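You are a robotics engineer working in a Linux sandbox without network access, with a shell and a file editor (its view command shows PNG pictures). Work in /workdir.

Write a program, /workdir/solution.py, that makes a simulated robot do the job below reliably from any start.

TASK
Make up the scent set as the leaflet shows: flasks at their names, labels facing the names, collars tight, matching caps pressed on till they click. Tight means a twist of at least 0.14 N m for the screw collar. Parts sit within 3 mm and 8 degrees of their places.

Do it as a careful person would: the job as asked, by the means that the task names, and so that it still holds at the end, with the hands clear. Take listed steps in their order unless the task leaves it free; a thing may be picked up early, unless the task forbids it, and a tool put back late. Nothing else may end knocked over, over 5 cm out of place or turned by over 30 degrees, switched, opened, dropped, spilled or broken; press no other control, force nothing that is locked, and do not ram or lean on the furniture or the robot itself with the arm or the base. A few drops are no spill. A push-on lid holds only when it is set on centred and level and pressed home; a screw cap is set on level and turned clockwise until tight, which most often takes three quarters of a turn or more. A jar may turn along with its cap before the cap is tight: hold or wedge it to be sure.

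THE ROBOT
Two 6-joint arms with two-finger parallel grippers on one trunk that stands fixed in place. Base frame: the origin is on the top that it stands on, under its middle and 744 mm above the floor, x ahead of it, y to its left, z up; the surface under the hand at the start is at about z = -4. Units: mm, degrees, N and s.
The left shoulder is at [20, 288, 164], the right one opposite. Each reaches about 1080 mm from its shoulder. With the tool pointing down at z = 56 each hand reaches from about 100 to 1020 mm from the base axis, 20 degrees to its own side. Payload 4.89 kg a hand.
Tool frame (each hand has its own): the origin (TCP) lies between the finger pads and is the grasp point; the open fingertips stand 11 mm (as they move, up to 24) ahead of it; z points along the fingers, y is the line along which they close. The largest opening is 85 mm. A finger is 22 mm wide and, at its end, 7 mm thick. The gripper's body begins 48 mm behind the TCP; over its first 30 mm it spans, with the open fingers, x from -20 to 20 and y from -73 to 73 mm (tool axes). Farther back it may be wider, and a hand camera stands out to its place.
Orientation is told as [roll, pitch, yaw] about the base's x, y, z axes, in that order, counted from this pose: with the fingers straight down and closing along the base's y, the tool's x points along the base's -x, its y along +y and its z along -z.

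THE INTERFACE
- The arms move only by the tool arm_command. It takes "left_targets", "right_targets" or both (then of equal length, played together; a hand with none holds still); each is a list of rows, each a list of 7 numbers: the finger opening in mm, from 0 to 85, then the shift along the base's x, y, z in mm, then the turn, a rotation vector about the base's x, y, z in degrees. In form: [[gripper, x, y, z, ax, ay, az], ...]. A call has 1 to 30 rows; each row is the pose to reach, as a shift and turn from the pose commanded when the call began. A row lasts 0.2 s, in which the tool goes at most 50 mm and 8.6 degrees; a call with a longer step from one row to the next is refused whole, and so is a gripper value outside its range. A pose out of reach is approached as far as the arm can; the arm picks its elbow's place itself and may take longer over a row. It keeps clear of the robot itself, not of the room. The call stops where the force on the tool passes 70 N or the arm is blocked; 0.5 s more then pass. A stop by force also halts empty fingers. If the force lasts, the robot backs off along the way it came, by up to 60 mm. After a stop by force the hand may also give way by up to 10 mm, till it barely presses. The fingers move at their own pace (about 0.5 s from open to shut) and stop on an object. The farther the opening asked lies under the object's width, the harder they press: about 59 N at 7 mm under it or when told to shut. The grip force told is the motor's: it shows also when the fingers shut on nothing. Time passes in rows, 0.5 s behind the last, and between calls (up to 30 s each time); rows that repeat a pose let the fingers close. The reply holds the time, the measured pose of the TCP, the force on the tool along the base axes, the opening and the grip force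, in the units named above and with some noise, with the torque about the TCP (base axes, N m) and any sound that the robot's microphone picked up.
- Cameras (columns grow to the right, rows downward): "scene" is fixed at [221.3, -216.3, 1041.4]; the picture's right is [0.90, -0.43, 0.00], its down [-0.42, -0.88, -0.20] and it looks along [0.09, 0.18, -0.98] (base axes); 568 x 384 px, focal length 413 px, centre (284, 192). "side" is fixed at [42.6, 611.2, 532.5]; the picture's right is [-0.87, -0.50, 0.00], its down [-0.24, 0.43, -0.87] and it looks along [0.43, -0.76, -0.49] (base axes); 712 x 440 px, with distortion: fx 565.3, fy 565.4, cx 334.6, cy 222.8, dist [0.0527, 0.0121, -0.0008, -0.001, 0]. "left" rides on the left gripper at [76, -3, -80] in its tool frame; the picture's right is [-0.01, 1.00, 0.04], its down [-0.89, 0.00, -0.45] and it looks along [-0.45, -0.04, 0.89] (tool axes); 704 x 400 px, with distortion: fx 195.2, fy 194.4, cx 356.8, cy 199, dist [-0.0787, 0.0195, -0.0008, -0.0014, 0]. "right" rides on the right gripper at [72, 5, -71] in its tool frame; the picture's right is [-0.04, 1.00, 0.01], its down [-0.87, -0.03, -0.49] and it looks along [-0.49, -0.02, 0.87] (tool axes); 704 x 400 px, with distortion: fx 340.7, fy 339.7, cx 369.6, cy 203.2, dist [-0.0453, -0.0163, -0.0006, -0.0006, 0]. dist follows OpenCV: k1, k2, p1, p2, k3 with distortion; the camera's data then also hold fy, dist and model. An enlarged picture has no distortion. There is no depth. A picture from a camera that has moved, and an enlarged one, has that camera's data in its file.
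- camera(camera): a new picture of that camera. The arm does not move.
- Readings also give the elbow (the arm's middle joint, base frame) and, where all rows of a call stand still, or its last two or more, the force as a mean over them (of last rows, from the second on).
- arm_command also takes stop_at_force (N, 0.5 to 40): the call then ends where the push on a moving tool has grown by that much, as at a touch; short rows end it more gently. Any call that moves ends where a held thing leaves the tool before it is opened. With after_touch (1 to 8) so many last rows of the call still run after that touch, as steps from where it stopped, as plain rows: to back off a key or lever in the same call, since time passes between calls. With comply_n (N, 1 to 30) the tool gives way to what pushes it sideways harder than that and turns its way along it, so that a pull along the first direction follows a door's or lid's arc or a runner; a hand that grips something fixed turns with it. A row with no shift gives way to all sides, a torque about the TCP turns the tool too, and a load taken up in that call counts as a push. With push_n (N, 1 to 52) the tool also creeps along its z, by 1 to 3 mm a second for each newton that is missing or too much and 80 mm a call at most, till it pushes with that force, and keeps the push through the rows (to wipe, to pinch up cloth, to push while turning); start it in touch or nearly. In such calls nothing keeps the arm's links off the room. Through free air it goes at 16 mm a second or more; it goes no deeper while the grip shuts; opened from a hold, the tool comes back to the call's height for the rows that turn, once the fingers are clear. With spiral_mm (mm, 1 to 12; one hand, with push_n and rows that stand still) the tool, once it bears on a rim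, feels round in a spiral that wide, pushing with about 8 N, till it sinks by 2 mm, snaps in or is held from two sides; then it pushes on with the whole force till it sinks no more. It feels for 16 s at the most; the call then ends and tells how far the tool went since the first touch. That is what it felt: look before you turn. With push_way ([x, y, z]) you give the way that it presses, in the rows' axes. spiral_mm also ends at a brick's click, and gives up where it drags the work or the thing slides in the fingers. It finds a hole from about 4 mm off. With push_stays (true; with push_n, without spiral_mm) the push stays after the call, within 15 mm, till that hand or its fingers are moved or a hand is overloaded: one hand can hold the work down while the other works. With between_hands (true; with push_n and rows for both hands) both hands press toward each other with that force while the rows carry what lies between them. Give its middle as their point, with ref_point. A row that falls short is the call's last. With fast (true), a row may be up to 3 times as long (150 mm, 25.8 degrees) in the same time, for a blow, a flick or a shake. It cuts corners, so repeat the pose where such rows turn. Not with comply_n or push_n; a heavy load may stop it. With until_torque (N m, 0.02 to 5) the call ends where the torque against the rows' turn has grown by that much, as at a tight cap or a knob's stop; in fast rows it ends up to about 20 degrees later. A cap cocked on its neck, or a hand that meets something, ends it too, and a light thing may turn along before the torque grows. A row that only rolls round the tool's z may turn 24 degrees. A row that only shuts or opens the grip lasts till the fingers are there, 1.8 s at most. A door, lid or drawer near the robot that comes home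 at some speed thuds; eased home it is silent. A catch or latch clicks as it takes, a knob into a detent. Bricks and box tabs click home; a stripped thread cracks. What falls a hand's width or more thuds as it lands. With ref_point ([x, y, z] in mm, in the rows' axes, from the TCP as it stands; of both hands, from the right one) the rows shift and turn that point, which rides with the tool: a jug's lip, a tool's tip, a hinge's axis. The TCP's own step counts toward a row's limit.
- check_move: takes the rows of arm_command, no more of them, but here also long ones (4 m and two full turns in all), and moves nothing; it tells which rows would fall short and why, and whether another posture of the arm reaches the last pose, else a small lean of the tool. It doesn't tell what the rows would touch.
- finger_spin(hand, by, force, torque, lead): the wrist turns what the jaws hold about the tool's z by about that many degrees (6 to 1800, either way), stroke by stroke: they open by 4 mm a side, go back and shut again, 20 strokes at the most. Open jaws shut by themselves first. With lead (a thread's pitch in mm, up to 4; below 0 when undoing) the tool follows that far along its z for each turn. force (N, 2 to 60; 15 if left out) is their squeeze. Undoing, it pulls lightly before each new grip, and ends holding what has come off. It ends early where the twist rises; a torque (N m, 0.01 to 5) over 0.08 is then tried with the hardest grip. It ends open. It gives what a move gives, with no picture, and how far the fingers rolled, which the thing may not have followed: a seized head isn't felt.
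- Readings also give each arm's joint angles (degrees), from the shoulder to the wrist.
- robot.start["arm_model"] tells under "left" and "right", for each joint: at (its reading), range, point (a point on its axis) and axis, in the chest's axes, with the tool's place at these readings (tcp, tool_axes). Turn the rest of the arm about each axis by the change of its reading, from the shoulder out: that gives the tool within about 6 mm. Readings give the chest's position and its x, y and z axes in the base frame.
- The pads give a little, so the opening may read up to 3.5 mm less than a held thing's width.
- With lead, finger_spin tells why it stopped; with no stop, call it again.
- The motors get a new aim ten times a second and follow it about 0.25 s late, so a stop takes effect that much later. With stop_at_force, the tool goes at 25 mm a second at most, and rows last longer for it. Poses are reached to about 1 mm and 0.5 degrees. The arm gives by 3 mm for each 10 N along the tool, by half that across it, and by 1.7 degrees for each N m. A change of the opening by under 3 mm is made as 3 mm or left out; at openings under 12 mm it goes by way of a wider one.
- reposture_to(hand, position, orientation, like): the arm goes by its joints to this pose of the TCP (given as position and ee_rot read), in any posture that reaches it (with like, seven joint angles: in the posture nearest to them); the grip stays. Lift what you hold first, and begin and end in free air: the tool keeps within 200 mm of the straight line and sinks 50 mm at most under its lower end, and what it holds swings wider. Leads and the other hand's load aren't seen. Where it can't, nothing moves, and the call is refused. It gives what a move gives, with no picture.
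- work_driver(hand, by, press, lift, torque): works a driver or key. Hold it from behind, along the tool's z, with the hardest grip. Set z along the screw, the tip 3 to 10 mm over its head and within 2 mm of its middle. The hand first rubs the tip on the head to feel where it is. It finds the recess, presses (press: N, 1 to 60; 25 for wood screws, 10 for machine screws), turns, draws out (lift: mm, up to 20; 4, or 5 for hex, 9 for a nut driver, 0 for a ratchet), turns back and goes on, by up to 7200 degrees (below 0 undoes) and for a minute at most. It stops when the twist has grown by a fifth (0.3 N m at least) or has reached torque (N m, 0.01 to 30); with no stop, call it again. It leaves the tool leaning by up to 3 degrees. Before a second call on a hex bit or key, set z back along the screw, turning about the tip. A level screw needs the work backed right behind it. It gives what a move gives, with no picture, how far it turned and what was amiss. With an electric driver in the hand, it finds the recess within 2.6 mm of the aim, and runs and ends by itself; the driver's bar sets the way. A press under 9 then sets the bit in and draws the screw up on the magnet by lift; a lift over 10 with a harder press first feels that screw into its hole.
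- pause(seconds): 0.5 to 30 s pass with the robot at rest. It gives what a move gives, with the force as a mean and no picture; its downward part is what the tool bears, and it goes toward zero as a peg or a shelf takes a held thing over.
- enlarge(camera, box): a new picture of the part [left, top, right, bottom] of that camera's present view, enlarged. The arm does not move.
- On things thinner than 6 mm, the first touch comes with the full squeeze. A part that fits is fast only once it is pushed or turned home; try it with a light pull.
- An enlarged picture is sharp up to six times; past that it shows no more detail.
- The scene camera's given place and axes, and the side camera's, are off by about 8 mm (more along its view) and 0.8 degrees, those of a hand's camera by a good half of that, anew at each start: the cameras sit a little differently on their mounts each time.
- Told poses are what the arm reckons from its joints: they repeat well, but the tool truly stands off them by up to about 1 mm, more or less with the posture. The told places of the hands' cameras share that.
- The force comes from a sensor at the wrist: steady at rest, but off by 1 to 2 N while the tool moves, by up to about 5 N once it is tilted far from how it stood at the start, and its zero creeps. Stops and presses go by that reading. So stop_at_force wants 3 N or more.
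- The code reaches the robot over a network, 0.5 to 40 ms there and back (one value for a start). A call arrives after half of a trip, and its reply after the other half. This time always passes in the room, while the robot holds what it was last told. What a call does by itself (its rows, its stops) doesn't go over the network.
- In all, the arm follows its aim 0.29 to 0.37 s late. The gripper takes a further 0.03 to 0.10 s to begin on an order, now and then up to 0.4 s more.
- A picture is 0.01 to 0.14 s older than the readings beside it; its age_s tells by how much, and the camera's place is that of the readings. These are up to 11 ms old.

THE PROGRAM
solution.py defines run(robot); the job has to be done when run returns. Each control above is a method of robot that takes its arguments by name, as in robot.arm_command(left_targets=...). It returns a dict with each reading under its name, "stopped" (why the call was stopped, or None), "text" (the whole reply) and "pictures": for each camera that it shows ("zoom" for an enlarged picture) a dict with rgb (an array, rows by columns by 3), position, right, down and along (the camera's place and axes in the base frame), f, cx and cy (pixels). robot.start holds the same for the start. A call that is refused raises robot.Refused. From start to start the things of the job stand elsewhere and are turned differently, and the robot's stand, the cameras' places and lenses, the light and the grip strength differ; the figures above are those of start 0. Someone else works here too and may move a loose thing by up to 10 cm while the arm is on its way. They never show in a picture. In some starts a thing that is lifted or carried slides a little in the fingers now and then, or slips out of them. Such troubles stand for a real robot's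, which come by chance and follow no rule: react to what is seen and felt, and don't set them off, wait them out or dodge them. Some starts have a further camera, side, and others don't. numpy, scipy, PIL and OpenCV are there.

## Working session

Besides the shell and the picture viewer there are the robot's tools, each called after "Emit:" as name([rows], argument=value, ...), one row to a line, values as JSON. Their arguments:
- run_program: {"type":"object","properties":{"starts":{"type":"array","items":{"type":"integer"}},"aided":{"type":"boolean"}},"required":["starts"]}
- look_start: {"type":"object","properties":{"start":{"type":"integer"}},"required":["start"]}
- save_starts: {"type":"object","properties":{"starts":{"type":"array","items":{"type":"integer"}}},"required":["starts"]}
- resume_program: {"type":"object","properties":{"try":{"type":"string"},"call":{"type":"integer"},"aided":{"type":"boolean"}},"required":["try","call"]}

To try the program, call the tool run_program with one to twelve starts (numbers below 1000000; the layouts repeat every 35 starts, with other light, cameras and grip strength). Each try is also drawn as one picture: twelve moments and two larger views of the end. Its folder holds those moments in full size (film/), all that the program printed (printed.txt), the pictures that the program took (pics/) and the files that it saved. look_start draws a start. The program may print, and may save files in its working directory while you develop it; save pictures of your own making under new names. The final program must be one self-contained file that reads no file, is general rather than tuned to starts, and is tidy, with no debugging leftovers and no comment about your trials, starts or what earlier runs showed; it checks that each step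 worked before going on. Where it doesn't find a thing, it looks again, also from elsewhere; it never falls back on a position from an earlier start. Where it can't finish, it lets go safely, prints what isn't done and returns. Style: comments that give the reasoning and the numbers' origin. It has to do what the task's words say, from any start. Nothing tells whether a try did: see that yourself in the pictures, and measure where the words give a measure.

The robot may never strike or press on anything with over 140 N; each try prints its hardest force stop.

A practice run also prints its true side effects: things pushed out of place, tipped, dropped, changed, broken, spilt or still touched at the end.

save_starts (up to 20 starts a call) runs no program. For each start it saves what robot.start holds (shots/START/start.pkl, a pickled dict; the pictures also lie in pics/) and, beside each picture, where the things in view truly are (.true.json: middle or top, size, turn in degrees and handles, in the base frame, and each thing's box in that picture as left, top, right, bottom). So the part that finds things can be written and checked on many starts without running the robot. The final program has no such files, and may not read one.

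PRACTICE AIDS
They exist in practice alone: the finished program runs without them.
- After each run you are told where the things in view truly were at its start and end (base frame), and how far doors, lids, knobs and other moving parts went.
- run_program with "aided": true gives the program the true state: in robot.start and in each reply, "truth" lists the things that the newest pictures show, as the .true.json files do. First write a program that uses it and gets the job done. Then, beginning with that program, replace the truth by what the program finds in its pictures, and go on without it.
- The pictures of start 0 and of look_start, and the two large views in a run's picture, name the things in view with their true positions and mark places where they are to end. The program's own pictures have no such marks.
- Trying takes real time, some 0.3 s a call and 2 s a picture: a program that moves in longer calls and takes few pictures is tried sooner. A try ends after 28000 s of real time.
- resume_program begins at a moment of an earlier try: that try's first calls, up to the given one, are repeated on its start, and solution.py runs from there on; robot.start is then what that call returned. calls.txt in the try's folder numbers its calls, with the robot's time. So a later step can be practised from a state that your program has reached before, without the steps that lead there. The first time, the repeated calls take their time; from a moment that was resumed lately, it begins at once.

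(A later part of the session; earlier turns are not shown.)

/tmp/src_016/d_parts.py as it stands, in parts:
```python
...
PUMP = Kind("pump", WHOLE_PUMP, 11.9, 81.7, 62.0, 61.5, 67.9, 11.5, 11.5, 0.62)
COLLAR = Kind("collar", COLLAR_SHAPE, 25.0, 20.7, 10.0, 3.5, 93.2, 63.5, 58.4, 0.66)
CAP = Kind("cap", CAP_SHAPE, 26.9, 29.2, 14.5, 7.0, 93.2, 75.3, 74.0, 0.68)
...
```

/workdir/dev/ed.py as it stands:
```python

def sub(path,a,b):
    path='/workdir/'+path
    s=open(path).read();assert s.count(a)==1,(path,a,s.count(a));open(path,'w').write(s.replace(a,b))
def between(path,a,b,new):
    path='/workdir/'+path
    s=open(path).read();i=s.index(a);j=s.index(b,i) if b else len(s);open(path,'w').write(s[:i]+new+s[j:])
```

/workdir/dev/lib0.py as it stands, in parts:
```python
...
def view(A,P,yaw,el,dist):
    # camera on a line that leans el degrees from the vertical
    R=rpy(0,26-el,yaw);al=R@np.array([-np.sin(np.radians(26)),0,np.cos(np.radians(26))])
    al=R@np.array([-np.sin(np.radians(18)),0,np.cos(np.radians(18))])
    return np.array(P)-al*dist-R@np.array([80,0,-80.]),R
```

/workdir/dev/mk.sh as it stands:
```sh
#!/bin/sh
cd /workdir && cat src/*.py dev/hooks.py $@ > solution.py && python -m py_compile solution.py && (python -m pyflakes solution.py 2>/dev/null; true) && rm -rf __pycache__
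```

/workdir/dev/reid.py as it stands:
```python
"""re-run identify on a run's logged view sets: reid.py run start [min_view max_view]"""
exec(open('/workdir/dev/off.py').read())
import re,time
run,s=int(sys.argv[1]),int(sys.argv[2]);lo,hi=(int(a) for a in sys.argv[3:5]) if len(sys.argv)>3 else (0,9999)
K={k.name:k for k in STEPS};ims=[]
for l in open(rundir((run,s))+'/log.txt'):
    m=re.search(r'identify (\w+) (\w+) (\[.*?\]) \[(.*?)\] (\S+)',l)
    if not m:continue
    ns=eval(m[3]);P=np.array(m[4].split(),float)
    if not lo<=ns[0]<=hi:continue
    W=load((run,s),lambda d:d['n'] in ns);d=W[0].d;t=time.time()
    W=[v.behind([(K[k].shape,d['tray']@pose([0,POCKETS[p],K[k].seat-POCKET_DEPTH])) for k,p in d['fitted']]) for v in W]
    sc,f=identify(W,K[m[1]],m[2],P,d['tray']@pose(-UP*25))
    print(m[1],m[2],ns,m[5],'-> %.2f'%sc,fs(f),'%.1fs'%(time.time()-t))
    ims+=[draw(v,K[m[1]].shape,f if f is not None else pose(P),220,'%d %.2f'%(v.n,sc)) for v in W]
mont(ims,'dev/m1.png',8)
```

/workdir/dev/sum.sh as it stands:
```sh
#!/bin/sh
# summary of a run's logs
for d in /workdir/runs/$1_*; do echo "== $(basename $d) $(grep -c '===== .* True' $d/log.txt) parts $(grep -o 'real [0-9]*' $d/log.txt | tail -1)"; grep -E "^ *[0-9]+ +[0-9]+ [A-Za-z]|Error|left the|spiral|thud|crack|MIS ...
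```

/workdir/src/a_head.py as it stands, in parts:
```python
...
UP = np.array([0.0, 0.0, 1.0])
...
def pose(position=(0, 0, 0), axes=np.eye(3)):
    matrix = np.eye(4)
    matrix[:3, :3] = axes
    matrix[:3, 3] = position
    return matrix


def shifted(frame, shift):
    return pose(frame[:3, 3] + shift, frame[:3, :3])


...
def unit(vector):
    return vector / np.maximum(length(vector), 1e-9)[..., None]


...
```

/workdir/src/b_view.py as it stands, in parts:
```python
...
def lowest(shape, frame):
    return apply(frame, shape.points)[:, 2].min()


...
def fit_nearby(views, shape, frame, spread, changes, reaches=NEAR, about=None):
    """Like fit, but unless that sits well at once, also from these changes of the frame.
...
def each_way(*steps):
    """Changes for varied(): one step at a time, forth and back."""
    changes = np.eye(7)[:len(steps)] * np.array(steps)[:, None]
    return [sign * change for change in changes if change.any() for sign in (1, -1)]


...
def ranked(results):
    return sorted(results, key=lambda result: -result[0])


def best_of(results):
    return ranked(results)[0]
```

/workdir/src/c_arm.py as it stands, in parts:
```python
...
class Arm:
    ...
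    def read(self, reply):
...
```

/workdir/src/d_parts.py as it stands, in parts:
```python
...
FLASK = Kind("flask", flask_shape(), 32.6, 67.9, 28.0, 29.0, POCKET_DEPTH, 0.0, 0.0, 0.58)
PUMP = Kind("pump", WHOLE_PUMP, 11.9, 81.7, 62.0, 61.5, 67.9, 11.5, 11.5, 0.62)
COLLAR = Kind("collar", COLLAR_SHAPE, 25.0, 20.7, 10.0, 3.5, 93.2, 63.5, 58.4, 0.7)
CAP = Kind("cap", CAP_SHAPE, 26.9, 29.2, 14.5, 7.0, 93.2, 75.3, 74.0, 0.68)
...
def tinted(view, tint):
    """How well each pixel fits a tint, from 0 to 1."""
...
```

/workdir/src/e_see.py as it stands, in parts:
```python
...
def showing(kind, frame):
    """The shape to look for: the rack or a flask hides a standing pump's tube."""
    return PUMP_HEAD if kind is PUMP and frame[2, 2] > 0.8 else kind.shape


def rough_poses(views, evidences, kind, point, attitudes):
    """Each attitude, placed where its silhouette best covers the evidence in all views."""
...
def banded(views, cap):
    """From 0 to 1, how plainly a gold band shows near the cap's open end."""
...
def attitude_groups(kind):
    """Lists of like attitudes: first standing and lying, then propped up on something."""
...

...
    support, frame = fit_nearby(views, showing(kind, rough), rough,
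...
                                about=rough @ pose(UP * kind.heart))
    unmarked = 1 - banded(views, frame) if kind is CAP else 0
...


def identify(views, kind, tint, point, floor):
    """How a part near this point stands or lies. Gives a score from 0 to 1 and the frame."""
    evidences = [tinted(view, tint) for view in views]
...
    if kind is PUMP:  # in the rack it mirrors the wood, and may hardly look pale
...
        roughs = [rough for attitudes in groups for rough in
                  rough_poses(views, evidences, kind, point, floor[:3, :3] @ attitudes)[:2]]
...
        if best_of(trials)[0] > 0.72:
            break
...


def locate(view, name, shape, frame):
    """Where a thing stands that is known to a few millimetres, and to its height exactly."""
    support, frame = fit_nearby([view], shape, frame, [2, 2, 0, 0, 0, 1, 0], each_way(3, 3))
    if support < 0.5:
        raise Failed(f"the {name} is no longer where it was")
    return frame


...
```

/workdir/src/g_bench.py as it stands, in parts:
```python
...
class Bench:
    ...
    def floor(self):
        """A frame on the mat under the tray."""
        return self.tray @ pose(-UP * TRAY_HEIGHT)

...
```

View /workdir/dev/m1.png

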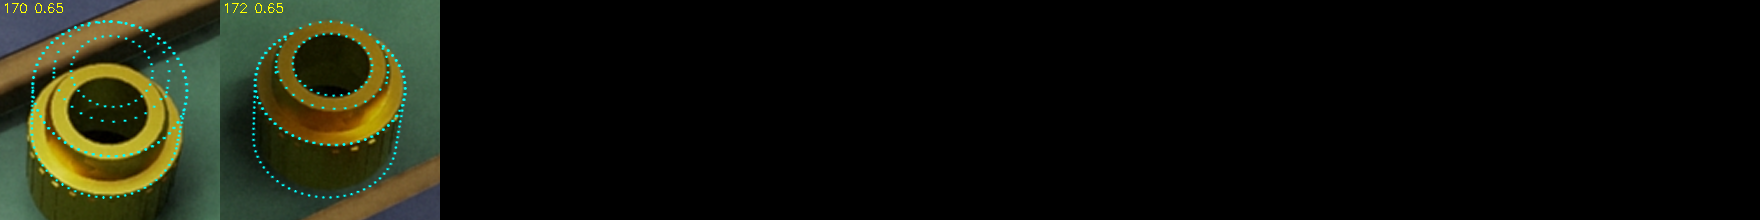

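```bash
cd /workdir && cat > /tmp/edit4.py <<'E'
exec(open('/workdir/dev/ed.py').read())
between('src/e_see.py','def identify','def locate','''def judge(views, kind, cover, rough, floor):
    """Fit a rough pose. Gives a score from 0 to 1, the frame, and the cover that it began with."""
    support, frame = fit_nearby(views, showing(kind, rough), rough,
                                [3, 3, 3, 4, 4, 4 * (kind is FLASK), 0], each_way(3, 3, 3),
                                about=rough @ pose(UP * kind.heart))
    unmarked = 1 - banded(views, frame) if kind is CAP else 0
    borne = -16 < lowest(kind.shape, frame) - floor[2, 3] < 65  # from the table to the rack
    return borne * (0.75 * support + 0.25 * cover - 0.15 * unmarked), frame, cover


def identify(views, kind, tint, point, floor):
    """How a part near this point stands or lies. Gives a score from 0 to 1 and the frame."""
    evidences = [tinted(view, tint) for view in views]
    trials = [(0.0, None, 0.0)]
    if kind is PUMP:  # in the rack it mirrors the wood, and may hardly look pale
        standing = pose(point, floor[:3, :3]) @ pose(-UP * kind.heart)
        trials.append(judge(views, kind, 0.3, standing, floor))
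    for handicap, groups in zip((0, 0.12), attitude_groups(kind)):
        roughs = [rough for attitudes in groups for rough in
                  rough_poses(views, evidences, kind, point, floor[:3, :3] @ attitudes)[:2]]
        trials += [judge(views, kind, cover - handicap, rough, floor)
                   for cover, rough in ranked(roughs)[:12] if cover > 0.15]
        score, frame, cover = best_of(trials)
        if 0.5 < score < 0.8:  # one view may be misled; then it lies on another's line of sight
            sights = [unit(view.eye - frame[:3, 3]) for view in views]
            trials += [judge(views, kind, cover, shifted(frame, sight * step), floor)
                       for sight in sights for step in (-8, 8)]
        if best_of(trials)[0] > 0.72:
            break
    return best_of(trials)[:2]


''')
sub('src/d_parts.py','58.4, 0.66)','58.4, 0.7)')
E
python /tmp/edit4.py; (python dev/reid.py 16 22 0 180 | cut -c1-100 > /tmp/r1.txt & python dev/reid.py 16 7 | cut -c1-100 > /tmp/r0.txt; wait); cat /tmp/r1.txt /tmp/r0.txt
```

```text
flask rose [21, 23] 0.77 -> 0.79 [298.5 333.8   1.9] h58.6 t0.2 3.0s
flask violet [29, 31] 0.78 -> 0.77 [220.7 276.9   1.7] h53.1 t0.1 3.3s
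flask violet [35, 37] 0.82 -> 0.81 [384.1  73.6   2.1] h72.0 t0.3 2.2s
flask lime [43, 45] 0.79 -> 0.77 [332.6 181.6   2.1] h40.3 t0.6 3.3s
flask amber [51, 53] 0.80 -> 0.80 [172.5 321.5  -8.5] h19.4 t0.5 3.5s
flask amber [51, 53, 55] 0.71 -> 0.71 [173.4 321.6  -8.3] h19.7 t0.9 13.2s
flask amber [51, 53, 55, 57] 0.72 -> 0.71 [172.6 321.5  -8.3] h19.7 t0.7 19.0s
flask amber [61, 63] 0.85 -> 0.84 [409.9  -2.4   2.4] h90.6 t0.4 2.1s
pump pale [76, 78] 0.80 -> 0.80 [422.9 194.1   5.2] h4.9 t0.6 2.4s
pump pale [84, 86] 0.83 -> 0.83 [420.2 242.    5.9] h5.1 t0.5 2.5s
pump pale [92, 94] 0.74 -> 0.75 [415.8 289.7   6.1] h4.9 t0.5 3.1s
pump pale [100, 102] 0.82 -> 0.82 [427.7 147.8   4.9] h4.9 t0.6 2.6s
collar gold [116, 118] 0.56 -> 0.57 [ 275.2 -305.9   12.8] h4.8 t7.0 9.5s
collar gold [116, 118, 120] 0.49 -> 0.53 [ 275.4 -304.6   13.7] h5.4 t8.1 15.9s
collar gold [122, 124] 0.86 -> 0.93 [ 345.  -189.5    1.4] h4.8 t0.4 2.6s
collar gold [127, 129] 0.00 -> 0.00 None 0.2s
collar gold [138, 140] 0.56 -> 0.57 [ 274.9 -305.8   13. ] h4.9 t7.6 9.8s
collar gold [138, 140, 142] 0.51 -> 0.56 [ 275.  -305.8   13.1] h4.8 t7.5 16.4s
collar gold [144, 146] 0.89 -> 0.93 [ 279.2 -195.1    1.6] h4.8 t0.4 2.7s
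collar gold [153, 155] 0.48 -> 0.45 [ 293.4 -212.6   23. ] h48.6 t68.5 6.9s
collar gold [164, 166] 0.54 -> 0.58 [ 275.1 -305.7   13.4] h4.8 t7.1 9.7s
collar gold [164, 166, 168] 0.52 -> 0.56 [ 275.  -305.8   13.5] h4.8 t7.4 16.1s
collar gold [170, 172] 0.72 -> 0.90 [ 225.8 -281.6   -9.1] h4.7 t0.3 4.0s
collar gold [176, 178] 0.87 -> 0.91 [ 389.3 -259.     1.8] h4.7 t0.4 2.7s
flask rose [21, 23] 0.90 -> 0.89 [245.3 396.3   7.7] h-8.1 t0.7 1.9s
flask rose [21, 23, 25] 0.82 -> 0.84 [245.9 395.9   7.4] h-6.8 t0.5 3.1s
flask rose [21, 23, 25, 27] 0.84 -> 0.84 [245.9 396.2   7.4] h-7.4 t0.7 3.4s
flask rose [31, 33] 0.88 -> 0.88 [343.8 355.    6.9] h14.4 t0.3 1.8s
flask violet [39, 41] 0.81 -> 0.82 [267.8 288.5   7.4] h68.5 t0.6 2.2s
flask violet [39, 41, 43] 0.80 -> 0.80 [267.9 288.6   7.5] h68.9 t0.4 3.4s
flask lime [49, 51] 0.83 -> 0.82 [350.7 286.9   7.3] h33.6 t0.4 2.1s
flask amber [57, 59] 0.83 -> 0.81 [312.6 430.2   7.6] h73.2 t0.2 2.5s
flask amber [57, 59, 61] 0.79 -> 0.79 [312.3 430.3   7.7] h73.4 t0.2 5.9s
pump pale [74, 76] 0.39 -> 0.73 [446.2 289.6  11.4] h-1.5 t0.6 3.0s
pump pale [78, 80] 0.81 -> 0.81 [448.3 337.8  11.3] h-1.5 t0.3 2.3s
pump pale [86, 88] 0.75 -> 0.76 [449.3 387.8  10.7] h-1.4 t0.3 2.8s
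pump pale [94, 96] 0.83 -> 0.83 [444.7 239.4  11.1] h-1.4 t0.4 2.7s
pump pale [103, 105] 0.00 -> 0.22 [472.  367.4   7.3] h-1.2 t7.5 0.7s
pump pale [107, 109] 0.00 -> 0.25 [386.7 536.1  10.8] h-1.4 t8.7 0.7s
pump pale [118, 120] 0.43 -> 0.74 [445.8 289.4  11.2] h-1.5 t0.5 3.2s
pump pale [122, 124] 0.20 -> 0.22 [441.7 239.5   9.3] h-1.5 t3.2 6.2s
pump pale [126, 128] 0.23 -> 0.23 [441.8 336.8   8.8] h-1.5 t2.0 1.5s
pump pale [130, 132] 0.30 -> 0.29 [450.2 410.9  11.8] h-68.0 t8.5 6.6s
pump pale [134, 136] 0.00 -> 0.22 [391.5 527.   10.7] h-1.5 t2.3 0.7s
pump pale [145, 147] 0.45 -> 0.74 [446.1 289.1  10.8] h-1.5 t0.5 3.4s
pump pale [149, 151] 0.30 -> 0.28 [460.8 305.3  70.6] h-179.1 t92.2 6.9s
pump pale [153, 155] 0.29 -> 0.29 [452.9 297.1  66.4] h1.0 t90.7 6.7s
pump pale [157, 159] 0.29 -> 0.29 [418.1 178.7  56.2] h130.5 t26.7 6.2s
pump pale [161, 163] 0.22 -> 0.21 [464.2 424.1  66.3] h-11.2 t81.7 7.1s
pump pale [165, 167] 0.00 -> 0.24 [415.  506.5   7.5] h-1.2 t8.1 0.7s
pump pale [169, 171] 0.19 -> 0.19 [223.1 -90.1  26.8] h23.7 t45.7 1.0s
pump pale [180, 182] 0.32 -> 0.29 [503.5 -57.   47.7] h-3.1 t91.8 6.9s
pump pale [184, 186] 0.23 -> 0.23 [445.6  32.5  29.6] h-19.3 t89.1 6.7s
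pump pale [188, 190] 0.26 -> 0.28 [488.9 -74.9  70.2] h-1.8 t91.9 4.4s
pump pale [192, 194] 0.31 -> 0.34 [479.5 -86.1   8.6] h-1.9 t11.8 6.8s
pump pale [196, 198] 0.00 -> 0.00 None 0.7s
pump pale [207, 209] 0.28 -> 0.27 [464.4 -91.4  22.7] h88.3 t25.0 6.9s
pump pale [211, 213] 0.34 -> 0.34 [509.3 -62.9  35.8] h-0.6 t93.4 6.7s
pump pale [215, 217] 0.24 -> 0.24 [427.8  36.1  29.3] h-5.6 t88.4 6.6s
pump pale [219, 221] 0.29 -> 0.29 [ 496.6 -142.    56.2] h178.3 t92.0 7.1s
pump pale [223, 225] 0.00 -> 0.34 [ 468.4 -387.9    9.1] h-1.5 t7.4 0.7s
pump pale [227, 229] 0.23 -> 0.23 [384.9 -44.1  11.6] h-1.7 t0.8 6.5s
pump pale [231, 233] 0.00 -> 0.14 [ 476.4 -225.3    5.8] h-1.7 t1.0 0.7s
collar gold [242, 244] 0.82 -> 0.88 [ 246.  -204.8    7.7] h-1.8 t0.2 2.5s
collar gold [251, 253] 0.80 -> 0.86 [250.  -97.9   8.1] h-1.6 t0.1 2.6s
collar gold [260, 262] 0.88 -> 0.93 [363.3 -75.1   7.8] h-1.7 t0.2 2.7s
cap rose [276, 278] 0.89 -> 0.86 [421.8 -32.6   8.5] h-1.7 t0.2 3.4s
cap violet [285, 287] 0.96 -> 0.95 [ 394.9 -251.9    7.9] h-1.7 t0.3 3.5s
cap lime [293, 295] 0.91 -> 0.91 [ 341.6 -201.5    7.7] h-1.7 t0.4 3.7s
```

```bash
cd /workdir && dev/mk.sh && df -h /workdir | tail -1 && du -sh runs
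```

```text
/dev/vda        252G  4.1G   78G   6% /
2.1G	runs
```

Emit:
run_program(starts=[2,6,7,22,27,28,31,9,14,26,11,16], aided=true)

```text
start 2: the program ran to its end; ended at 1226 s after 892 calls; force stops 0; side effects: none; picture: runs/021_start2/film.png
truly, at the start (base frame, mm): rose flask middle [383.0, 398.0, 40.0], turned 17.0 degrees; spray pump middle [439.0, 347.0, 50.0], turned 103.0 degrees; violet flask middle [252.0, 354.0, 40.0], turned -66.0 degrees; spray pump middle [437.0, 300.0, 50.0], turned -106.0 degrees; lime flask middle [344.0, 252.0, 40.0], turned -57.0 degrees; spray pump middle [436.0, 253.0, 50.0], turned -92.0 degrees; amber flask middle [248.0, 449.0, 12.0], turned 177.0 degrees; spray pump middle [434.0, 206.0, 50.0], turned 110.0 degrees; screw collar middle [248.0, -113.0, 17.0], turned -92.0 degrees; pink flask cap middle [397.0, -191.0, 21.0], turned 171.0 degrees; screw collar middle [432.0, -99.0, 17.0], turned -159.0 degrees; purple flask cap middle [385.0, -43.0, 21.0], turned -148.0 degrees; screw collar middle [350.0, -153.0, 17.0], turned -24.0 degrees; green flask cap middle [391.0, -267.0, 21.0], turned 101.0 degrees; screw collar middle [312.0, -176.0, 17.0], turned -92.0 degrees; orange flask cap middle [228.0, -207.0, 21.0], turned -37.0 degrees
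truly, at the end (base frame, mm): rose flask middle [286.0, 162.0, 49.0], turned -92.0 degrees; spray pump middle [280.0, 34.0, 67.0], turned 92.0 degrees; violet flask middle [283.0, 98.0, 49.0], turned -93.0 degrees; spray pump middle [283.0, 97.0, 67.0], turned -107.0 degrees; lime flask middle [281.0, 34.0, 49.0], turned -92.0 degrees; spray pump middle [285.0, 161.0, 67.0], turned -92.0 degrees; amber flask middle [279.0, -30.0, 49.0], turned -92.0 degrees; spray pump middle [279.0, -30.0, 67.0], turned 35.0 degrees; screw collar middle [283.0, 98.0, 82.0], turned -62.0 degrees; pink flask cap middle [286.0, 162.0, 102.0], turned -144.0 degrees; screw collar middle [279.0, -30.0, 82.0], turned -128.0 degrees; purple flask cap middle [283.0, 98.0, 102.0], turned -119.0 degrees; screw collar middle [286.0, 162.0, 82.0], turned 36.0 degrees; green flask cap middle [281.0, 34.0, 102.0], turned -139.0 degrees; screw collar middle [281.0, 34.0, 82.0], turned -62.0 degrees; orange flask cap middle [279.0, -30.0, 102.0], turned -36.0 degrees

start 6: the program ran to its end; ended at 1346 s after 1040 calls; force stops 0; side effects: none; picture: runs/021_start6/film.png
truly, at the start (base frame, mm): rose flask middle [336.0, 287.0, 42.0], turned -21.0 degrees; spray pump middle [428.0, 264.0, 53.0], turned 21.0 degrees; violet flask middle [209.0, 248.0, 42.0], turned -80.0 degrees; spray pump middle [425.0, 214.0, 53.0], turned -101.0 degrees; lime flask middle [325.0, 167.0, 42.0], turned -59.0 degrees; spray pump middle [421.0, 165.0, 53.0], turned -79.0 degrees; amber flask middle [260.0, 325.0, 42.0], turned -69.0 degrees; spray pump middle [393.0, 107.0, 49.0], turned 154.0 degrees; screw collar middle [210.0, -211.0, 18.0], turned -94.0 degrees; pink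 flask cap middle [335.0, -292.0, 22.0], turned -152.0 degrees; screw collar middle [195.0, -308.0, 18.0], turned 174.0 degrees; purple flask cap middle [257.0, -322.0, 22.0], turned 97.0 degrees; screw collar middle [319.0, -150.0, 18.0], turned 132.0 degrees; green flask cap middle [448.0, -134.0, 22.0], turned -26.0 degrees; screw collar middle [359.0, -324.0, 18.0], turned -1.0 degrees; orange flask cap middle [369.0, -206.0, 22.0], turned -55.0 degrees
truly, at the end (base frame, mm): rose flask middle [260.0, 76.0, 52.0], turned -94.0 degrees; spray pump middle [246.0, -125.0, 70.0], turned -10.0 degrees; violet flask middle [256.0, 9.0, 52.0], turned -94.0 degrees; spray pump middle [256.0, 9.0, 70.0], turned -69.0 degrees; lime flask middle [251.0, -58.0, 52.0], turned -95.0 degrees; spray pump middle [260.0, 76.0, 70.0], turned -75.0 degrees; amber flask middle [245.0, -125.0, 52.0], turned -94.0 degrees; spray pump middle [250.0, -58.0, 70.0], turned -55.0 degrees; screw collar middle [251.0, -58.0, 87.0], turned -25.0 degrees; pink flask cap middle [260.0, 76.0, 107.0], turned -91.0 degrees; screw collar middle [256.0, 9.0, 87.0], turned -66.0 degrees; purple flask cap middle [256.0, 9.0, 107.0], turned -159.0 degrees; screw collar middle [245.0, -125.0, 87.0], turned 113.0 degrees; green flask cap middle [251.0, -58.0, 107.0], turned 20.0 degrees; screw collar middle [260.0, 76.0, 87.0], turned 55.0 degrees; orange flask cap middle [245.0, -125.0, 107.0], turned -25.0 degrees

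start 7: the program ran to its end; ended at 1215 s after 804 calls; force stops 0; side effects: none; picture: runs/021_start7/film.png
truly, at the start (base frame, mm): rose flask middle [246.0, 395.0, 42.0], turned -97.0 degrees; spray pump middle [450.0, 387.0, 53.0], turned 8.0 degrees; violet flask middle [268.0, 289.0, 42.0], turned -112.0 degrees; spray pump middle [448.0, 338.0, 53.0], turned -92.0 degrees; lime flask middle [350.0, 286.0, 42.0], turned -57.0 degrees; spray pump middle [447.0, 288.0, 53.0], turned -125.0 degrees; amber flask middle [313.0, 430.0, 42.0], turned -108.0 degrees; spray pump middle [445.0, 239.0, 53.0], turned 15.0 degrees; screw collar middle [251.0, -98.0, 18.0], turned -92.0 degrees; pink flask cap middle [423.0, -33.0, 22.0], turned 169.0 degrees; screw collar middle [247.0, -205.0, 18.0], turned -9.0 degrees; purple flask cap middle [396.0, -252.0, 22.0], turned -57.0 degrees; screw collar middle [365.0, -75.0, 18.0], turned 14.0 degrees; green flask cap middle [343.0, -201.0, 22.0], turned -175.0 degrees; screw collar middle [480.0, -112.0, 18.0], turned -53.0 degrees; orange flask cap middle [401.0, -153.0, 22.0], turned 37.0 degrees
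truly, at the end (base frame, mm): rose flask middle [289.0, 191.0, 52.0], turned -93.0 degrees; spray pump middle [286.0, 56.0, 71.0], turned -76.0 degrees; violet flask middle [287.0, 124.0, 52.0], turned -92.0 degrees; spray pump middle [287.0, 124.0, 71.0], turned -48.0 degrees; lime flask middle [285.0, 56.0, 52.0], turned -93.0 degrees; spray pump middle [290.0, 192.0, 71.0], turned -108.0 degrees; amber flask middle [283.0, -11.0, 52.0], turned -92.0 degrees; spray pump middle [282.0, -11.0, 71.0], turned -1.0 degrees; screw collar middle [285.0, 56.0, 87.0], turned 141.0 degrees; pink flask cap middle [289.0, 191.0, 108.0], turned -147.0 degrees; screw collar middle [289.0, 191.0, 87.0], turned -106.0 degrees; purple flask cap middle [287.0, 124.0, 108.0], turned 2.0 degrees; screw collar middle [287.0, 124.0, 87.0], turned -81.0 degrees; green flask cap middle [285.0, 56.0, 108.0], turned -145.0 degrees; screw collar middle [283.0, -11.0, 87.0], turned -156.0 degrees; orange flask cap middle [283.0, -11.0, 108.0], turned 66.0 degrees

start 22: the program ran to its end; ended at 1434 s after 1101 calls; force stops 0; side effects: none; picture: runs/021_start22/film.png
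truly, at the start (base frame, mm): rose flask middle [299.0, 332.0, 35.0], turned -121.0 degrees; spray pump middle [415.0, 287.0, 45.0], turned -85.0 degrees; violet flask middle [220.0, 275.0, 35.0], turned 142.0 degrees; spray pump middle [419.0, 240.0, 45.0], turned -105.0 degrees; lime flask middle [331.0, 180.0, 35.0], turned -50.0 degrees; spray pump middle [423.0, 192.0, 45.0], turned -147.0 degrees; amber flask middle [173.0, 320.0, 24.0], turned 110.0 degrees; spray pump middle [427.0, 145.0, 45.0], turned -17.0 degrees; screw collar middle [278.0, -196.0, 12.0], turned -85.0 degrees; pink flask cap middle [431.0, -318.0, 16.0], turned -88.0 degrees; screw collar middle [225.0, -282.0, 1.0], turned -20.0 degrees; purple flask cap middle [373.0, -77.0, 16.0], turned -153.0 degrees; screw collar middle [345.0, -190.0, 12.0], turned -85.0 degrees; green flask cap middle [400.0, -391.0, 4.0], turned 2.0 degrees; screw collar middle [450.0, -165.0, 12.0], turned 141.0 degrees; orange flask cap middle [274.0, -305.0, 16.0], turned 176.0 degrees
truly, at the end (base frame, mm): rose flask middle [284.0, 83.0, 44.0], turned -86.0 degrees; spray pump middle [294.0, -45.0, 62.0], turned -123.0 degrees; violet flask middle [289.0, 19.0, 44.0], turned -85.0 degrees; spray pump middle [289.0, 19.0, 62.0], turned -115.0 degrees; lime flask middle [294.0, -45.0, 44.0], turned -86.0 degrees; spray pump middle [284.0, 83.0, 62.0], turned -160.0 degrees; amber flask middle [300.0, -109.0, 44.0], turned -85.0 degrees; spray pump middle [300.0, -109.0, 62.0], turned 27.0 degrees; screw collar middle [289.0, 19.0, 78.0], turned 59.0 degrees; pink flask cap middle [284.0, 83.0, 98.0], turned -22.0 degrees; screw collar middle [300.0, -109.0, 78.0], turned 159.0 degrees; purple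 flask cap middle [289.0, 19.0, 98.0], turned -93.0 degrees; screw collar middle [284.0, 83.0, 78.0], turned 151.0 degrees; green flask cap middle [294.0, -45.0, 98.0], turned -141.0 degrees; screw collar middle [294.0, -45.0, 78.0], turned -73.0 degrees; orange flask cap middle [300.0, -109.0, 98.0], turned -154.0 degrees

start 27: the program ran to its end; ended at 1275 s after 969 calls; force stops 0; side effects: none; picture: runs/021_start27/film.png
truly, at the start (base frame, mm): rose flask middle [307.0, 491.0, 25.0], turned -57.0 degrees; spray pump middle [396.0, 413.0, 45.0], turned -85.0 degrees; violet flask middle [239.0, 301.0, 35.0], turned -105.0 degrees; spray pump middle [400.0, 367.0, 45.0], turned 102.0 degrees; lime flask middle [315.0, 309.0, 35.0], turned -50.0 degrees; spray pump middle [404.0, 321.0, 45.0], turned -85.0 degrees; amber flask middle [187.0, 384.0, 35.0], turned -126.0 degrees; spray pump middle [408.0, 275.0, 45.0], turned -85.0 degrees; screw collar middle [267.0, -58.0, 13.0], turned -85.0 degrees; pink flask cap middle [394.0, 68.0, 17.0], turned -47.0 degrees; screw collar middle [215.0, -163.0, 3.0], turned -164.0 degrees; purple flask cap middle [473.0, -47.0, 17.0], turned -29.0 degrees; screw collar middle [332.0, -52.0, 13.0], turned -85.0 degrees; green flask cap middle [403.0, -208.0, 17.0], turned -177.0 degrees; screw collar middle [337.0, -112.0, 13.0], turned -85.0 degrees; orange flask cap middle [402.0, -105.0, 17.0], turned 15.0 degrees
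truly, at the end (base frame, mm): rose flask middle [270.0, 214.0, 44.0], turned -85.0 degrees; spray pump middle [275.0, 151.0, 62.0], turned -139.0 degrees; violet flask middle [276.0, 151.0, 44.0], turned -86.0 degrees; spray pump middle [281.0, 89.0, 62.0], turned -31.0 degrees; lime flask middle [281.0, 89.0, 44.0], turned -85.0 degrees; spray pump middle [271.0, 213.0, 62.0], turned -39.0 degrees; amber flask middle [287.0, 26.0, 44.0], turned -85.0 degrees; spray pump middle [288.0, 26.0, 62.0], turned -123.0 degrees; screw collar middle [281.0, 89.0, 77.0], turned 53.0 degrees; pink flask cap middle [270.0, 214.0, 96.0], turned -40.0 degrees; purple flask cap middle [276.0, 151.0, 96.0], turned -20.0 degrees; screw collar middle [287.0, 26.0, 77.0], turned 45.0 degrees; green flask cap middle [281.0, 89.0, 96.0], turned -123.0 degrees; screw collar middle [276.0, 151.0, 77.0], turned 69.0 degrees; orange flask cap middle [287.0, 26.0, 96.0], turned 51.0 degrees; scent set leaflet middle [601.0, 147.0, 125.0], turned -83.0 degrees

start 28: the program ran to its end; ended at 1380 s after 990 calls; force stops 0; side effects: none; picture: runs/021_start28/film.png
truly, at the start (base frame, mm): rose flask middle [357.0, 313.0, 44.0], turned 165.0 degrees; spray pump middle [476.0, 318.0, 54.0], turned -96.0 degrees; violet flask middle [290.0, 236.0, 44.0], turned -116.0 degrees; spray pump middle [470.0, 269.0, 54.0], turned 39.0 degrees; lime flask middle [370.0, 227.0, 44.0], turned -61.0 degrees; spray pump middle [465.0, 221.0, 54.0], turned 97.0 degrees; amber flask middle [180.0, 310.0, 15.0], turned 90.0 degrees; spray pump middle [459.0, 172.0, 54.0], turned 129.0 degrees; screw collar middle [243.0, -141.0, 20.0], turned -96.0 degrees; pink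 flask cap middle [270.0, -225.0, 24.0], turned 90.0 degrees; screw collar middle [468.0, -55.0, 20.0], turned -174.0 degrees; purple flask cap middle [256.0, -269.0, 24.0], turned -81.0 degrees; screw collar middle [310.0, -149.0, 20.0], turned -96.0 degrees; green flask cap middle [350.0, -114.0, 24.0], turned -132.0 degrees; screw collar middle [382.0, -298.0, 20.0], turned -176.0 degrees; orange flask cap middle [400.0, -202.0, 24.0], turned 93.0 degrees
truly, at the end (base frame, mm): rose flask middle [303.0, 139.0, 53.0], turned -97.0 degrees; spray pump middle [287.0, 7.0, 72.0], turned -113.0 degrees; violet flask middle [295.0, 73.0, 53.0], turned -97.0 degrees; spray pump middle [295.0, 73.0, 72.0], turned 83.0 degrees; lime flask middle [287.0, 7.0, 53.0], turned -97.0 degrees; spray pump middle [303.0, 139.0, 72.0], turned 5.0 degrees; amber flask middle [281.0, -59.0, 53.0], turned -96.0 degrees; spray pump middle [281.0, -58.0, 72.0], turned 177.0 degrees; screw collar middle [295.0, 73.0, 88.0], turned -70.0 degrees; pink flask cap middle [303.0, 139.0, 108.0], turned 104.0 degrees; screw collar middle [281.0, -59.0, 88.0], turned -77.0 degrees; purple flask cap middle [295.0, 73.0, 108.0], turned -20.0 degrees; screw collar middle [287.0, 7.0, 88.0], turned -13.0 degrees; green flask cap middle [287.0, 7.0, 108.0], turned -103.0 degrees; screw collar middle [303.0, 139.0, 88.0], turned -90.0 degrees; orange flask cap middle [281.0, -59.0, 108.0], turned 122.0 degrees

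start 31: the program ran to its end; ended at 530 s after 929 calls; force stops 0; side effects: none; picture: runs/021_start31/film.png
truly, at the start (base frame, mm): rose flask middle [264.0, 503.0, 10.0], turned -173.0 degrees; spray pump middle [419.0, 419.0, 49.0], turned 47.0 degrees; violet flask middle [157.0, 379.0, 27.0], turned -69.0 degrees; spray pump middle [423.0, 371.0, 49.0], turned -85.0 degrees; lime flask middle [334.0, 310.0, 38.0], turned -50.0 degrees; spray pump middle [427.0, 323.0, 49.0], turned 129.0 degrees; amber flask middle [214.0, 407.0, 38.0], turned 22.0 degrees; spray pump middle [430.0, 275.0, 49.0], turned -85.0 degrees; screw collar middle [280.0, -71.0, 15.0], turned -85.0 degrees; pink flask cap middle [442.0, -164.0, 19.0], turned 106.0 degrees; screw collar middle [433.0, 78.0, 15.0], turned 85.0 degrees; purple flask cap middle [278.0, -168.0, 19.0], turned 103.0 degrees; screw collar middle [347.0, -65.0, 15.0], turned -85.0 degrees; green flask cap middle [424.0, -105.0, 19.0], turned -174.0 degrees; screw collar middle [352.0, -128.0, 15.0], turned -85.0 degrees; orange flask cap middle [391.0, 54.0, 19.0], turned -121.0 degrees
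truly, at the end (base frame, mm): rose flask middle [285.0, 212.0, 48.0], turned -85.0 degrees; spray pump middle [419.0, 419.0, 49.0], turned 47.0 degrees; violet flask middle [157.0, 379.0, 27.0], turned -69.0 degrees; spray pump middle [423.0, 371.0, 49.0], turned -85.0 degrees; lime flask middle [296.0, 82.0, 48.0], turned -85.0 degrees; spray pump middle [427.0, 323.0, 49.0], turned 129.0 degrees; amber flask middle [301.0, 16.0, 48.0], turned -85.0 degrees; spray pump middle [430.0, 275.0, 49.0], turned -85.0 degrees; screw collar middle [280.0, -71.0, 15.0], turned -85.0 degrees; pink flask cap middle [442.0, -164.0, 19.0], turned 106.0 degrees; screw collar middle [433.0, 78.0, 15.0], turned 85.0 degrees; purple flask cap middle [278.0, -168.0, 19.0], turned 103.0 degrees; screw collar middle [347.0, -65.0, 15.0], turned -85.0 degrees; green flask cap middle [424.0, -105.0, 19.0], turned -174.0 degrees; screw collar middle [352.0, -128.0, 15.0], turned -85.0 degrees; orange flask cap middle [391.0, 54.0, 19.0], turned -121.0 degrees

start 9: the program ran to its end; ended at 1342 s after 998 calls; force stops 0; side effects: none; picture: runs/021_start9/film.png
truly, at the start (base frame, mm): rose flask middle [379.0, 218.0, 37.0], turned 17.0 degrees; spray pump middle [443.0, 216.0, 48.0], turned -97.0 degrees; violet flask middle [254.0, 134.0, 37.0], turned -117.0 degrees; spray pump middle [438.0, 167.0, 48.0], turned -97.0 degrees; lime flask middle [336.0, 124.0, 37.0], turned -62.0 degrees; spray pump middle [432.0, 118.0, 48.0], turned 36.0 degrees; amber flask middle [191.0, 230.0, 26.0], turned 95.0 degrees; spray pump middle [426.0, 69.0, 48.0], turned 148.0 degrees; screw collar middle [204.0, -250.0, 13.0], turned -97.0 degrees; pink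 flask cap middle [348.0, -410.0, 17.0], turned 139.0 degrees; screw collar middle [415.0, -257.0, 13.0], turned 156.0 degrees; purple flask cap middle [244.0, -354.0, 17.0], turned 144.0 degrees; screw collar middle [273.0, -258.0, 13.0], turned -97.0 degrees; green flask cap middle [177.0, -352.0, 17.0], turned -179.0 degrees; screw collar middle [430.0, -206.0, 13.0], turned 114.0 degrees; orange flask cap middle [342.0, -349.0, 17.0], turned -102.0 degrees
truly, at the end (base frame, mm): rose flask middle [266.0, 35.0, 47.0], turned -97.0 degrees; spray pump middle [251.0, -99.0, 65.0], turned -105.0 degrees; violet flask middle [258.0, -32.0, 47.0], turned -97.0 degrees; spray pump middle [258.0, -32.0, 65.0], turned 158.0 degrees; lime flask middle [250.0, -99.0, 47.0], turned -97.0 degrees; spray pump middle [266.0, 34.0, 65.0], turned 80.0 degrees; amber flask middle [243.0, -166.0, 47.0], turned -97.0 degrees; spray pump middle [242.0, -166.0, 65.0], turned 178.0 degrees; screw collar middle [258.0, -32.0, 82.0], turned -126.0 degrees; pink flask cap middle [266.0, 35.0, 102.0], turned -130.0 degrees; screw collar middle [250.0, -99.0, 82.0], turned 112.0 degrees; purple flask cap middle [258.0, -32.0, 102.0], turned 134.0 degrees; screw collar middle [266.0, 35.0, 82.0], turned 160.0 degrees; green flask cap middle [250.0, -99.0, 102.0], turned -90.0 degrees; screw collar middle [243.0, -166.0, 82.0], turned 45.0 degrees; orange flask cap middle [243.0, -166.0, 102.0], turned -72.0 degrees

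start 14: the program ran to its end; ended at 1290 s after 951 calls; force stops 0; side effects: none; picture: runs/021_start14/film.png
truly, at the start (base frame, mm): rose flask middle [403.0, 269.0, 43.0], turned -151.0 degrees; spray pump middle [477.0, 223.0, 54.0], turned 141.0 degrees; violet flask middle [291.0, 142.0, 43.0], turned -117.0 degrees; spray pump middle [472.0, 174.0, 54.0], turned 147.0 degrees; lime flask middle [371.0, 132.0, 43.0], turned -62.0 degrees; spray pump middle [466.0, 126.0, 54.0], turned 90.0 degrees; amber flask middle [230.0, 305.0, 33.0], turned 73.0 degrees; spray pump middle [460.0, 77.0, 54.0], turned 13.0 degrees; screw collar middle [241.0, -236.0, 20.0], turned -97.0 degrees; pink flask cap middle [375.0, -329.0, 24.0], turned 78.0 degrees; screw collar middle [471.0, -161.0, 20.0], turned -145.0 degrees; purple flask cap middle [400.0, -217.0, 24.0], turned 65.0 degrees; screw collar middle [308.0, -244.0, 20.0], turned -97.0 degrees; green flask cap middle [339.0, -459.0, 12.0], turned 13.0 degrees; screw collar middle [297.0, -346.0, 20.0], turned -158.0 degrees; orange flask cap middle [217.0, -334.0, 24.0], turned -110.0 degrees
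truly, at the end (base frame, mm): rose flask middle [303.0, 45.0, 53.0], turned -97.0 degrees; spray pump middle [296.0, -22.0, 72.0], turned 66.0 degrees; violet flask middle [295.0, -21.0, 53.0], turned -97.0 degrees; spray pump middle [287.0, -88.0, 72.0], turned -167.0 degrees; lime flask middle [287.0, -88.0, 53.0], turned -97.0 degrees; spray pump middle [303.0, 45.0, 72.0], turned -16.0 degrees; amber flask middle [279.0, -153.0, 53.0], turned -97.0 degrees; spray pump middle [279.0, -153.0, 72.0], turned -62.0 degrees; screw collar middle [287.0, -88.0, 88.0], turned 16.0 degrees; pink flask cap middle [303.0, 45.0, 108.0], turned 138.0 degrees; screw collar middle [279.0, -153.0, 88.0], turned -36.0 degrees; purple flask cap middle [295.0, -21.0, 108.0], turned 95.0 degrees; screw collar middle [295.0, -21.0, 88.0], turned 53.0 degrees; green flask cap middle [287.0, -88.0, 108.0], turned -164.0 degrees; screw collar middle [303.0, 45.0, 88.0], turned 8.0 degrees; orange flask cap middle [279.0, -153.0, 108.0], turned 60.0 degrees

start 26: the program ran to its end; ended at 1299 s after 957 calls; force stops 0; side effects: none; picture: runs/021_start26/film.png
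truly, at the start (base frame, mm): rose flask middle [334.0, 216.0, 39.0], turned -109.0 degrees; spray pump middle [451.0, 164.0, 50.0], turned -94.0 degrees; violet flask middle [275.0, 77.0, 39.0], turned -114.0 degrees; spray pump middle [448.0, 117.0, 50.0], turned -94.0 degrees; lime flask middle [353.0, 72.0, 39.0], turned -59.0 degrees; spray pump middle [445.0, 70.0, 50.0], turned -78.0 degrees; amber flask middle [203.0, 218.0, 29.0], turned -67.0 degrees; spray pump middle [441.0, 23.0, 50.0], turned 74.0 degrees; screw collar middle [244.0, -290.0, 16.0], turned -94.0 degrees; pink flask cap middle [339.0, -336.0, 20.0], turned 17.0 degrees; screw collar middle [176.0, -384.0, 6.0], turned 102.0 degrees; purple flask cap middle [404.0, -365.0, 20.0], turned -112.0 degrees; screw collar middle [404.0, -447.0, 16.0], turned 9.0 degrees; green flask cap middle [288.0, -431.0, 20.0], turned 10.0 degrees; screw collar middle [435.0, -287.0, 16.0], turned 111.0 degrees; orange flask cap middle [370.0, -250.0, 20.0], turned 127.0 degrees
truly, at the end (base frame, mm): rose flask middle [291.0, -16.0, 49.0], turned -94.0 degrees; spray pump middle [286.0, -80.0, 67.0], turned -103.0 degrees; violet flask middle [287.0, -80.0, 49.0], turned -95.0 degrees; spray pump middle [283.0, -145.0, 67.0], turned -104.0 degrees; lime flask middle [282.0, -144.0, 49.0], turned -94.0 degrees; spray pump middle [292.0, -16.0, 67.0], turned -17.0 degrees; amber flask middle [277.0, -209.0, 49.0], turned -95.0 degrees; spray pump middle [277.0, -209.0, 67.0], turned 58.0 degrees; screw collar middle [287.0, -80.0, 82.0], turned -143.0 degrees; pink flask cap middle [291.0, -16.0, 102.0], turned 62.0 degrees; screw collar middle [277.0, -209.0, 82.0], turned 120.0 degrees; purple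 flask cap middle [287.0, -80.0, 102.0], turned -57.0 degrees; screw collar middle [291.0, -16.0, 82.0], turned -67.0 degrees; green flask cap middle [282.0, -144.0, 102.0], turned 125.0 degrees; screw collar middle [282.0, -144.0, 82.0], turned -74.0 degrees; orange flask cap middle [277.0, -209.0, 102.0], turned 127.0 degrees

start 11: the program ran to its end; ended at 1202 s after 894 calls; force stops 0; side effects: none; picture: runs/021_start11/film.png
truly, at the start (base frame, mm): rose flask middle [281.0, 424.0, 40.0], turned 172.0 degrees; spray pump middle [415.0, 417.0, 50.0], turned 177.0 degrees; violet flask middle [251.0, 297.0, 40.0], turned -104.0 degrees; spray pump middle [420.0, 368.0, 50.0], turned -43.0 degrees; lime flask middle [332.0, 305.0, 40.0], turned -49.0 degrees; spray pump middle [425.0, 320.0, 50.0], turned -84.0 degrees; amber flask middle [220.0, 439.0, 40.0], turned -91.0 degrees; spray pump middle [430.0, 271.0, 50.0], turned 60.0 degrees; screw collar middle [286.0, -82.0, 16.0], turned -84.0 degrees; pink flask cap middle [394.0, -62.0, 20.0], turned 125.0 degrees; screw collar middle [310.0, -189.0, 16.0], turned 73.0 degrees; purple flask cap middle [442.0, -189.0, 20.0], turned 26.0 degrees; screw collar middle [464.0, 10.0, 16.0], turned -168.0 degrees; green flask cap middle [424.0, -278.0, 9.0], turned -143.0 degrees; screw collar middle [369.0, -182.0, 16.0], turned -7.0 degrees; orange flask cap middle [440.0, -79.0, 20.0], turned 155.0 degrees
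truly, at the end (base frame, mm): rose flask middle [285.0, 204.0, 49.0], turned -85.0 degrees; spray pump middle [285.0, 203.0, 68.0], turned 176.0 degrees; violet flask middle [292.0, 138.0, 49.0], turned -84.0 degrees; spray pump middle [292.0, 138.0, 68.0], turned -148.0 degrees; lime flask middle [298.0, 72.0, 49.0], turned -84.0 degrees; spray pump middle [298.0, 73.0, 68.0], turned -155.0 degrees; amber flask middle [305.0, 6.0, 49.0], turned -84.0 degrees; spray pump middle [305.0, 6.0, 68.0], turned -16.0 degrees; screw collar middle [298.0, 72.0, 84.0], turned -65.0 degrees; pink flask cap middle [285.0, 204.0, 104.0], turned 171.0 degrees; screw collar middle [292.0, 138.0, 84.0], turned 121.0 degrees; purple flask cap middle [292.0, 138.0, 104.0], turned 26.0 degrees; screw collar middle [305.0, 6.0, 84.0], turned -135.0 degrees; green flask cap middle [298.0, 72.0, 104.0], turned -38.0 degrees; screw collar middle [285.0, 204.0, 84.0], turned 57.0 degrees; orange flask cap middle [305.0, 6.0, 104.0], turned -175.0 degrees

start 16: the program ran to its end; ended at 334 s after 1438 calls; force stops 0; side effects: the hand isn't clear of sc amber; picture: runs/021_start16/film.png
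truly, at the start (base frame, mm): rose flask middle [313.0, 484.0, 33.0], turned 140.0 degrees; spray pump middle [406.0, 399.0, 54.0], turned -86.0 degrees; violet flask middle [243.0, 287.0, 44.0], turned -106.0 degrees; spray pump middle [410.0, 351.0, 54.0], turned -86.0 degrees; lime flask middle [322.0, 292.0, 44.0], turned -51.0 degrees; spray pump middle [413.0, 304.0, 54.0], turned -39.0 degrees; amber flask middle [215.0, 391.0, 44.0], turned 50.0 degrees; spray pump middle [417.0, 256.0, 54.0], turned -129.0 degrees; screw collar middle [264.0, -83.0, 21.0], turned -86.0 degrees; pink flask cap middle [445.0, -70.0, 25.0], turned 133.0 degrees; screw collar middle [256.0, -177.0, 21.0], turned -137.0 degrees; purple flask cap middle [425.0, -147.0, 25.0], turned 166.0 degrees; screw collar middle [331.0, -79.0, 21.0], turned -86.0 degrees; green flask cap middle [385.0, -269.0, 14.0], turned 31.0 degrees; screw collar middle [369.0, -18.0, 21.0], turned -176.0 degrees; orange flask cap middle [327.0, -183.0, 25.0], turned 133.0 degrees
truly, at the end (base frame, mm): rose flask middle [272.0, 196.0, 53.0], turned -86.0 degrees; spray pump middle [406.0, 399.0, 54.0], turned -86.0 degrees; violet flask middle [277.0, 131.0, 53.0], turned -86.0 degrees; spray pump middle [410.0, 351.0, 54.0], turned -86.0 degrees; lime flask middle [281.0, 66.0, 53.0], turned -86.0 degrees; spray pump middle [413.0, 304.0, 54.0], turned -39.0 degrees; amber flask middle [215.0, 391.0, 44.0], turned 50.0 degrees; spray pump middle [417.0, 256.0, 54.0], turned -129.0 degrees; screw collar middle [264.0, -83.0, 21.0], turned -86.0 degrees; pink flask cap middle [445.0, -70.0, 25.0], turned 133.0 degrees; screw collar middle [256.0, -177.0, 21.0], turned -137.0 degrees; purple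 flask cap middle [424.0, -147.0, 25.0], turned 166.0 degrees; screw collar middle [331.0, -79.0, 21.0], turned -86.0 degrees; green flask cap middle [385.0, -269.0, 14.0], turned 31.0 degrees; screw collar middle [369.0, -18.0, 21.0], turned -176.0 degrees; orange flask cap middle [327.0, -183.0, 25.0], turned 133.0 degrees
```

```bash
cd /workdir && dev/sum.sh 021 200 10 | sed 's/  */ /g'
```

```text
== 021_start11 16 parts real 1754
 868 639 amber collar: the fingers, 0 mm apart, don't hold the collar
1201 893 VERDICT OK worst 1.3 tray moved d[ 0.4 0.0 -0.0]
== 021_start14 16 parts real 1839
1290 950 VERDICT OK worst 1.1 tray moved d[0.6 0.1 0.0]
== 021_start16 3 parts real 229
 211 215 amber flask: the hand met something on its way down to the flask
 214 259 amber flask: the tray was not found
 218 304 amber flask: the tray was not found
 223 349 amber flask: the tray was not found
 227 394 amber flask: the tray was not found
 231 439 amber flask: the tray was not found
 236 484 amber flask: the tray was not found
 240 529 rose pump: the tray was not found
 245 574 rose pump: the tray was not found
 249 619 rose pump: the tray was not found
== 021_start2 16 parts real 1841
1226 891 VERDICT OK worst 0.9 tray moved d[0.3 0.3 0.0]
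== 021_start22 16 parts real 2105
 157 180 > {} [391.7, 54.5, 181.7] F [-0.1, -0.2, -0.2] w 0.0 {'stopped': 'stopped in row 5 (left hand): the held thing left the tool; the commanded pose is now the '}
 157 180 violet flask: the left arm stopped in row 5 (left hand): the held thing left the tool; the commanded pose is now the measured one
1433 1100 VERDICT OK worst 0.9 tray moved d[0.2 0.4 0.0] r[-0.0 0.0 -0.2]
== 021_start26 16 parts real 1933
1299 956 VERDICT OK worst 0.9 tray moved d[0.8 0.2 0.0]
== 021_start27 16 parts real 1991
1173 854 lime cap: the cap has not clicked
1246 940 amber cap: the cap has not clicked
1275 968 VERDICT OK worst 1.9 tray moved d[-0.0 0.6 0.0]
== 021_start28 16 parts real 1954
 286 264 amber flask: the hand met something on its way down to the flask
 643 579 rose collar: the fingers, 0 mm apart, don't hold the collar
1379 989 VERDICT OK worst 1.7 tray moved d[0.0 0.0 0.0]
== 021_start31 3 parts real 455
 226 311 violet flask: the left hand can't get at the flask
 463 752 violet flask: the left hand can't get at the flask
 519 924 violet flask: the right hand can't get at the flask
 530 928 Stopped: row 1 steps farther than a row can; nothing moved
 530 928 VERDICT [('spray pump', 0, [145.0, 63.0, -16.0], 0), ('screw collar', 0, [148.0, -134.0, -67.0], 0), ('pink flask cap', 0, [157.0, -376.0, -82.0], 0), ('violet flask', 1, [-133.0, 232.0, -20
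== 021_start6 16 parts real 2044
 243 259 > {} [309.4, 86.8, 218.8] F [0.1, -0.3, 0.2] w 0.0 {'stopped': 'stopped in row 9 (left hand): the held thing left the tool; the commanded pose is now the ', 'heard': 'thud'}
 243 259 rose pump: the left arm stopped in row 9 (left hand): the held thing left the tool; the commanded pose is now the measured one
1346 1039 VERDICT OK worst 0.9 tray moved d[ 0.6 0.9 -0.0] r[-0.0 0.0 -0.2]
== 021_start7 16 parts real 1861
1214 803 VERDICT OK worst 2.3 tray moved d[0.1 0.6 0.0]
== 021_start9 16 parts real 1989
1342 997 VERDICT OK worst 1.4 tray moved d[-0.1 0.5 -0.0]
```

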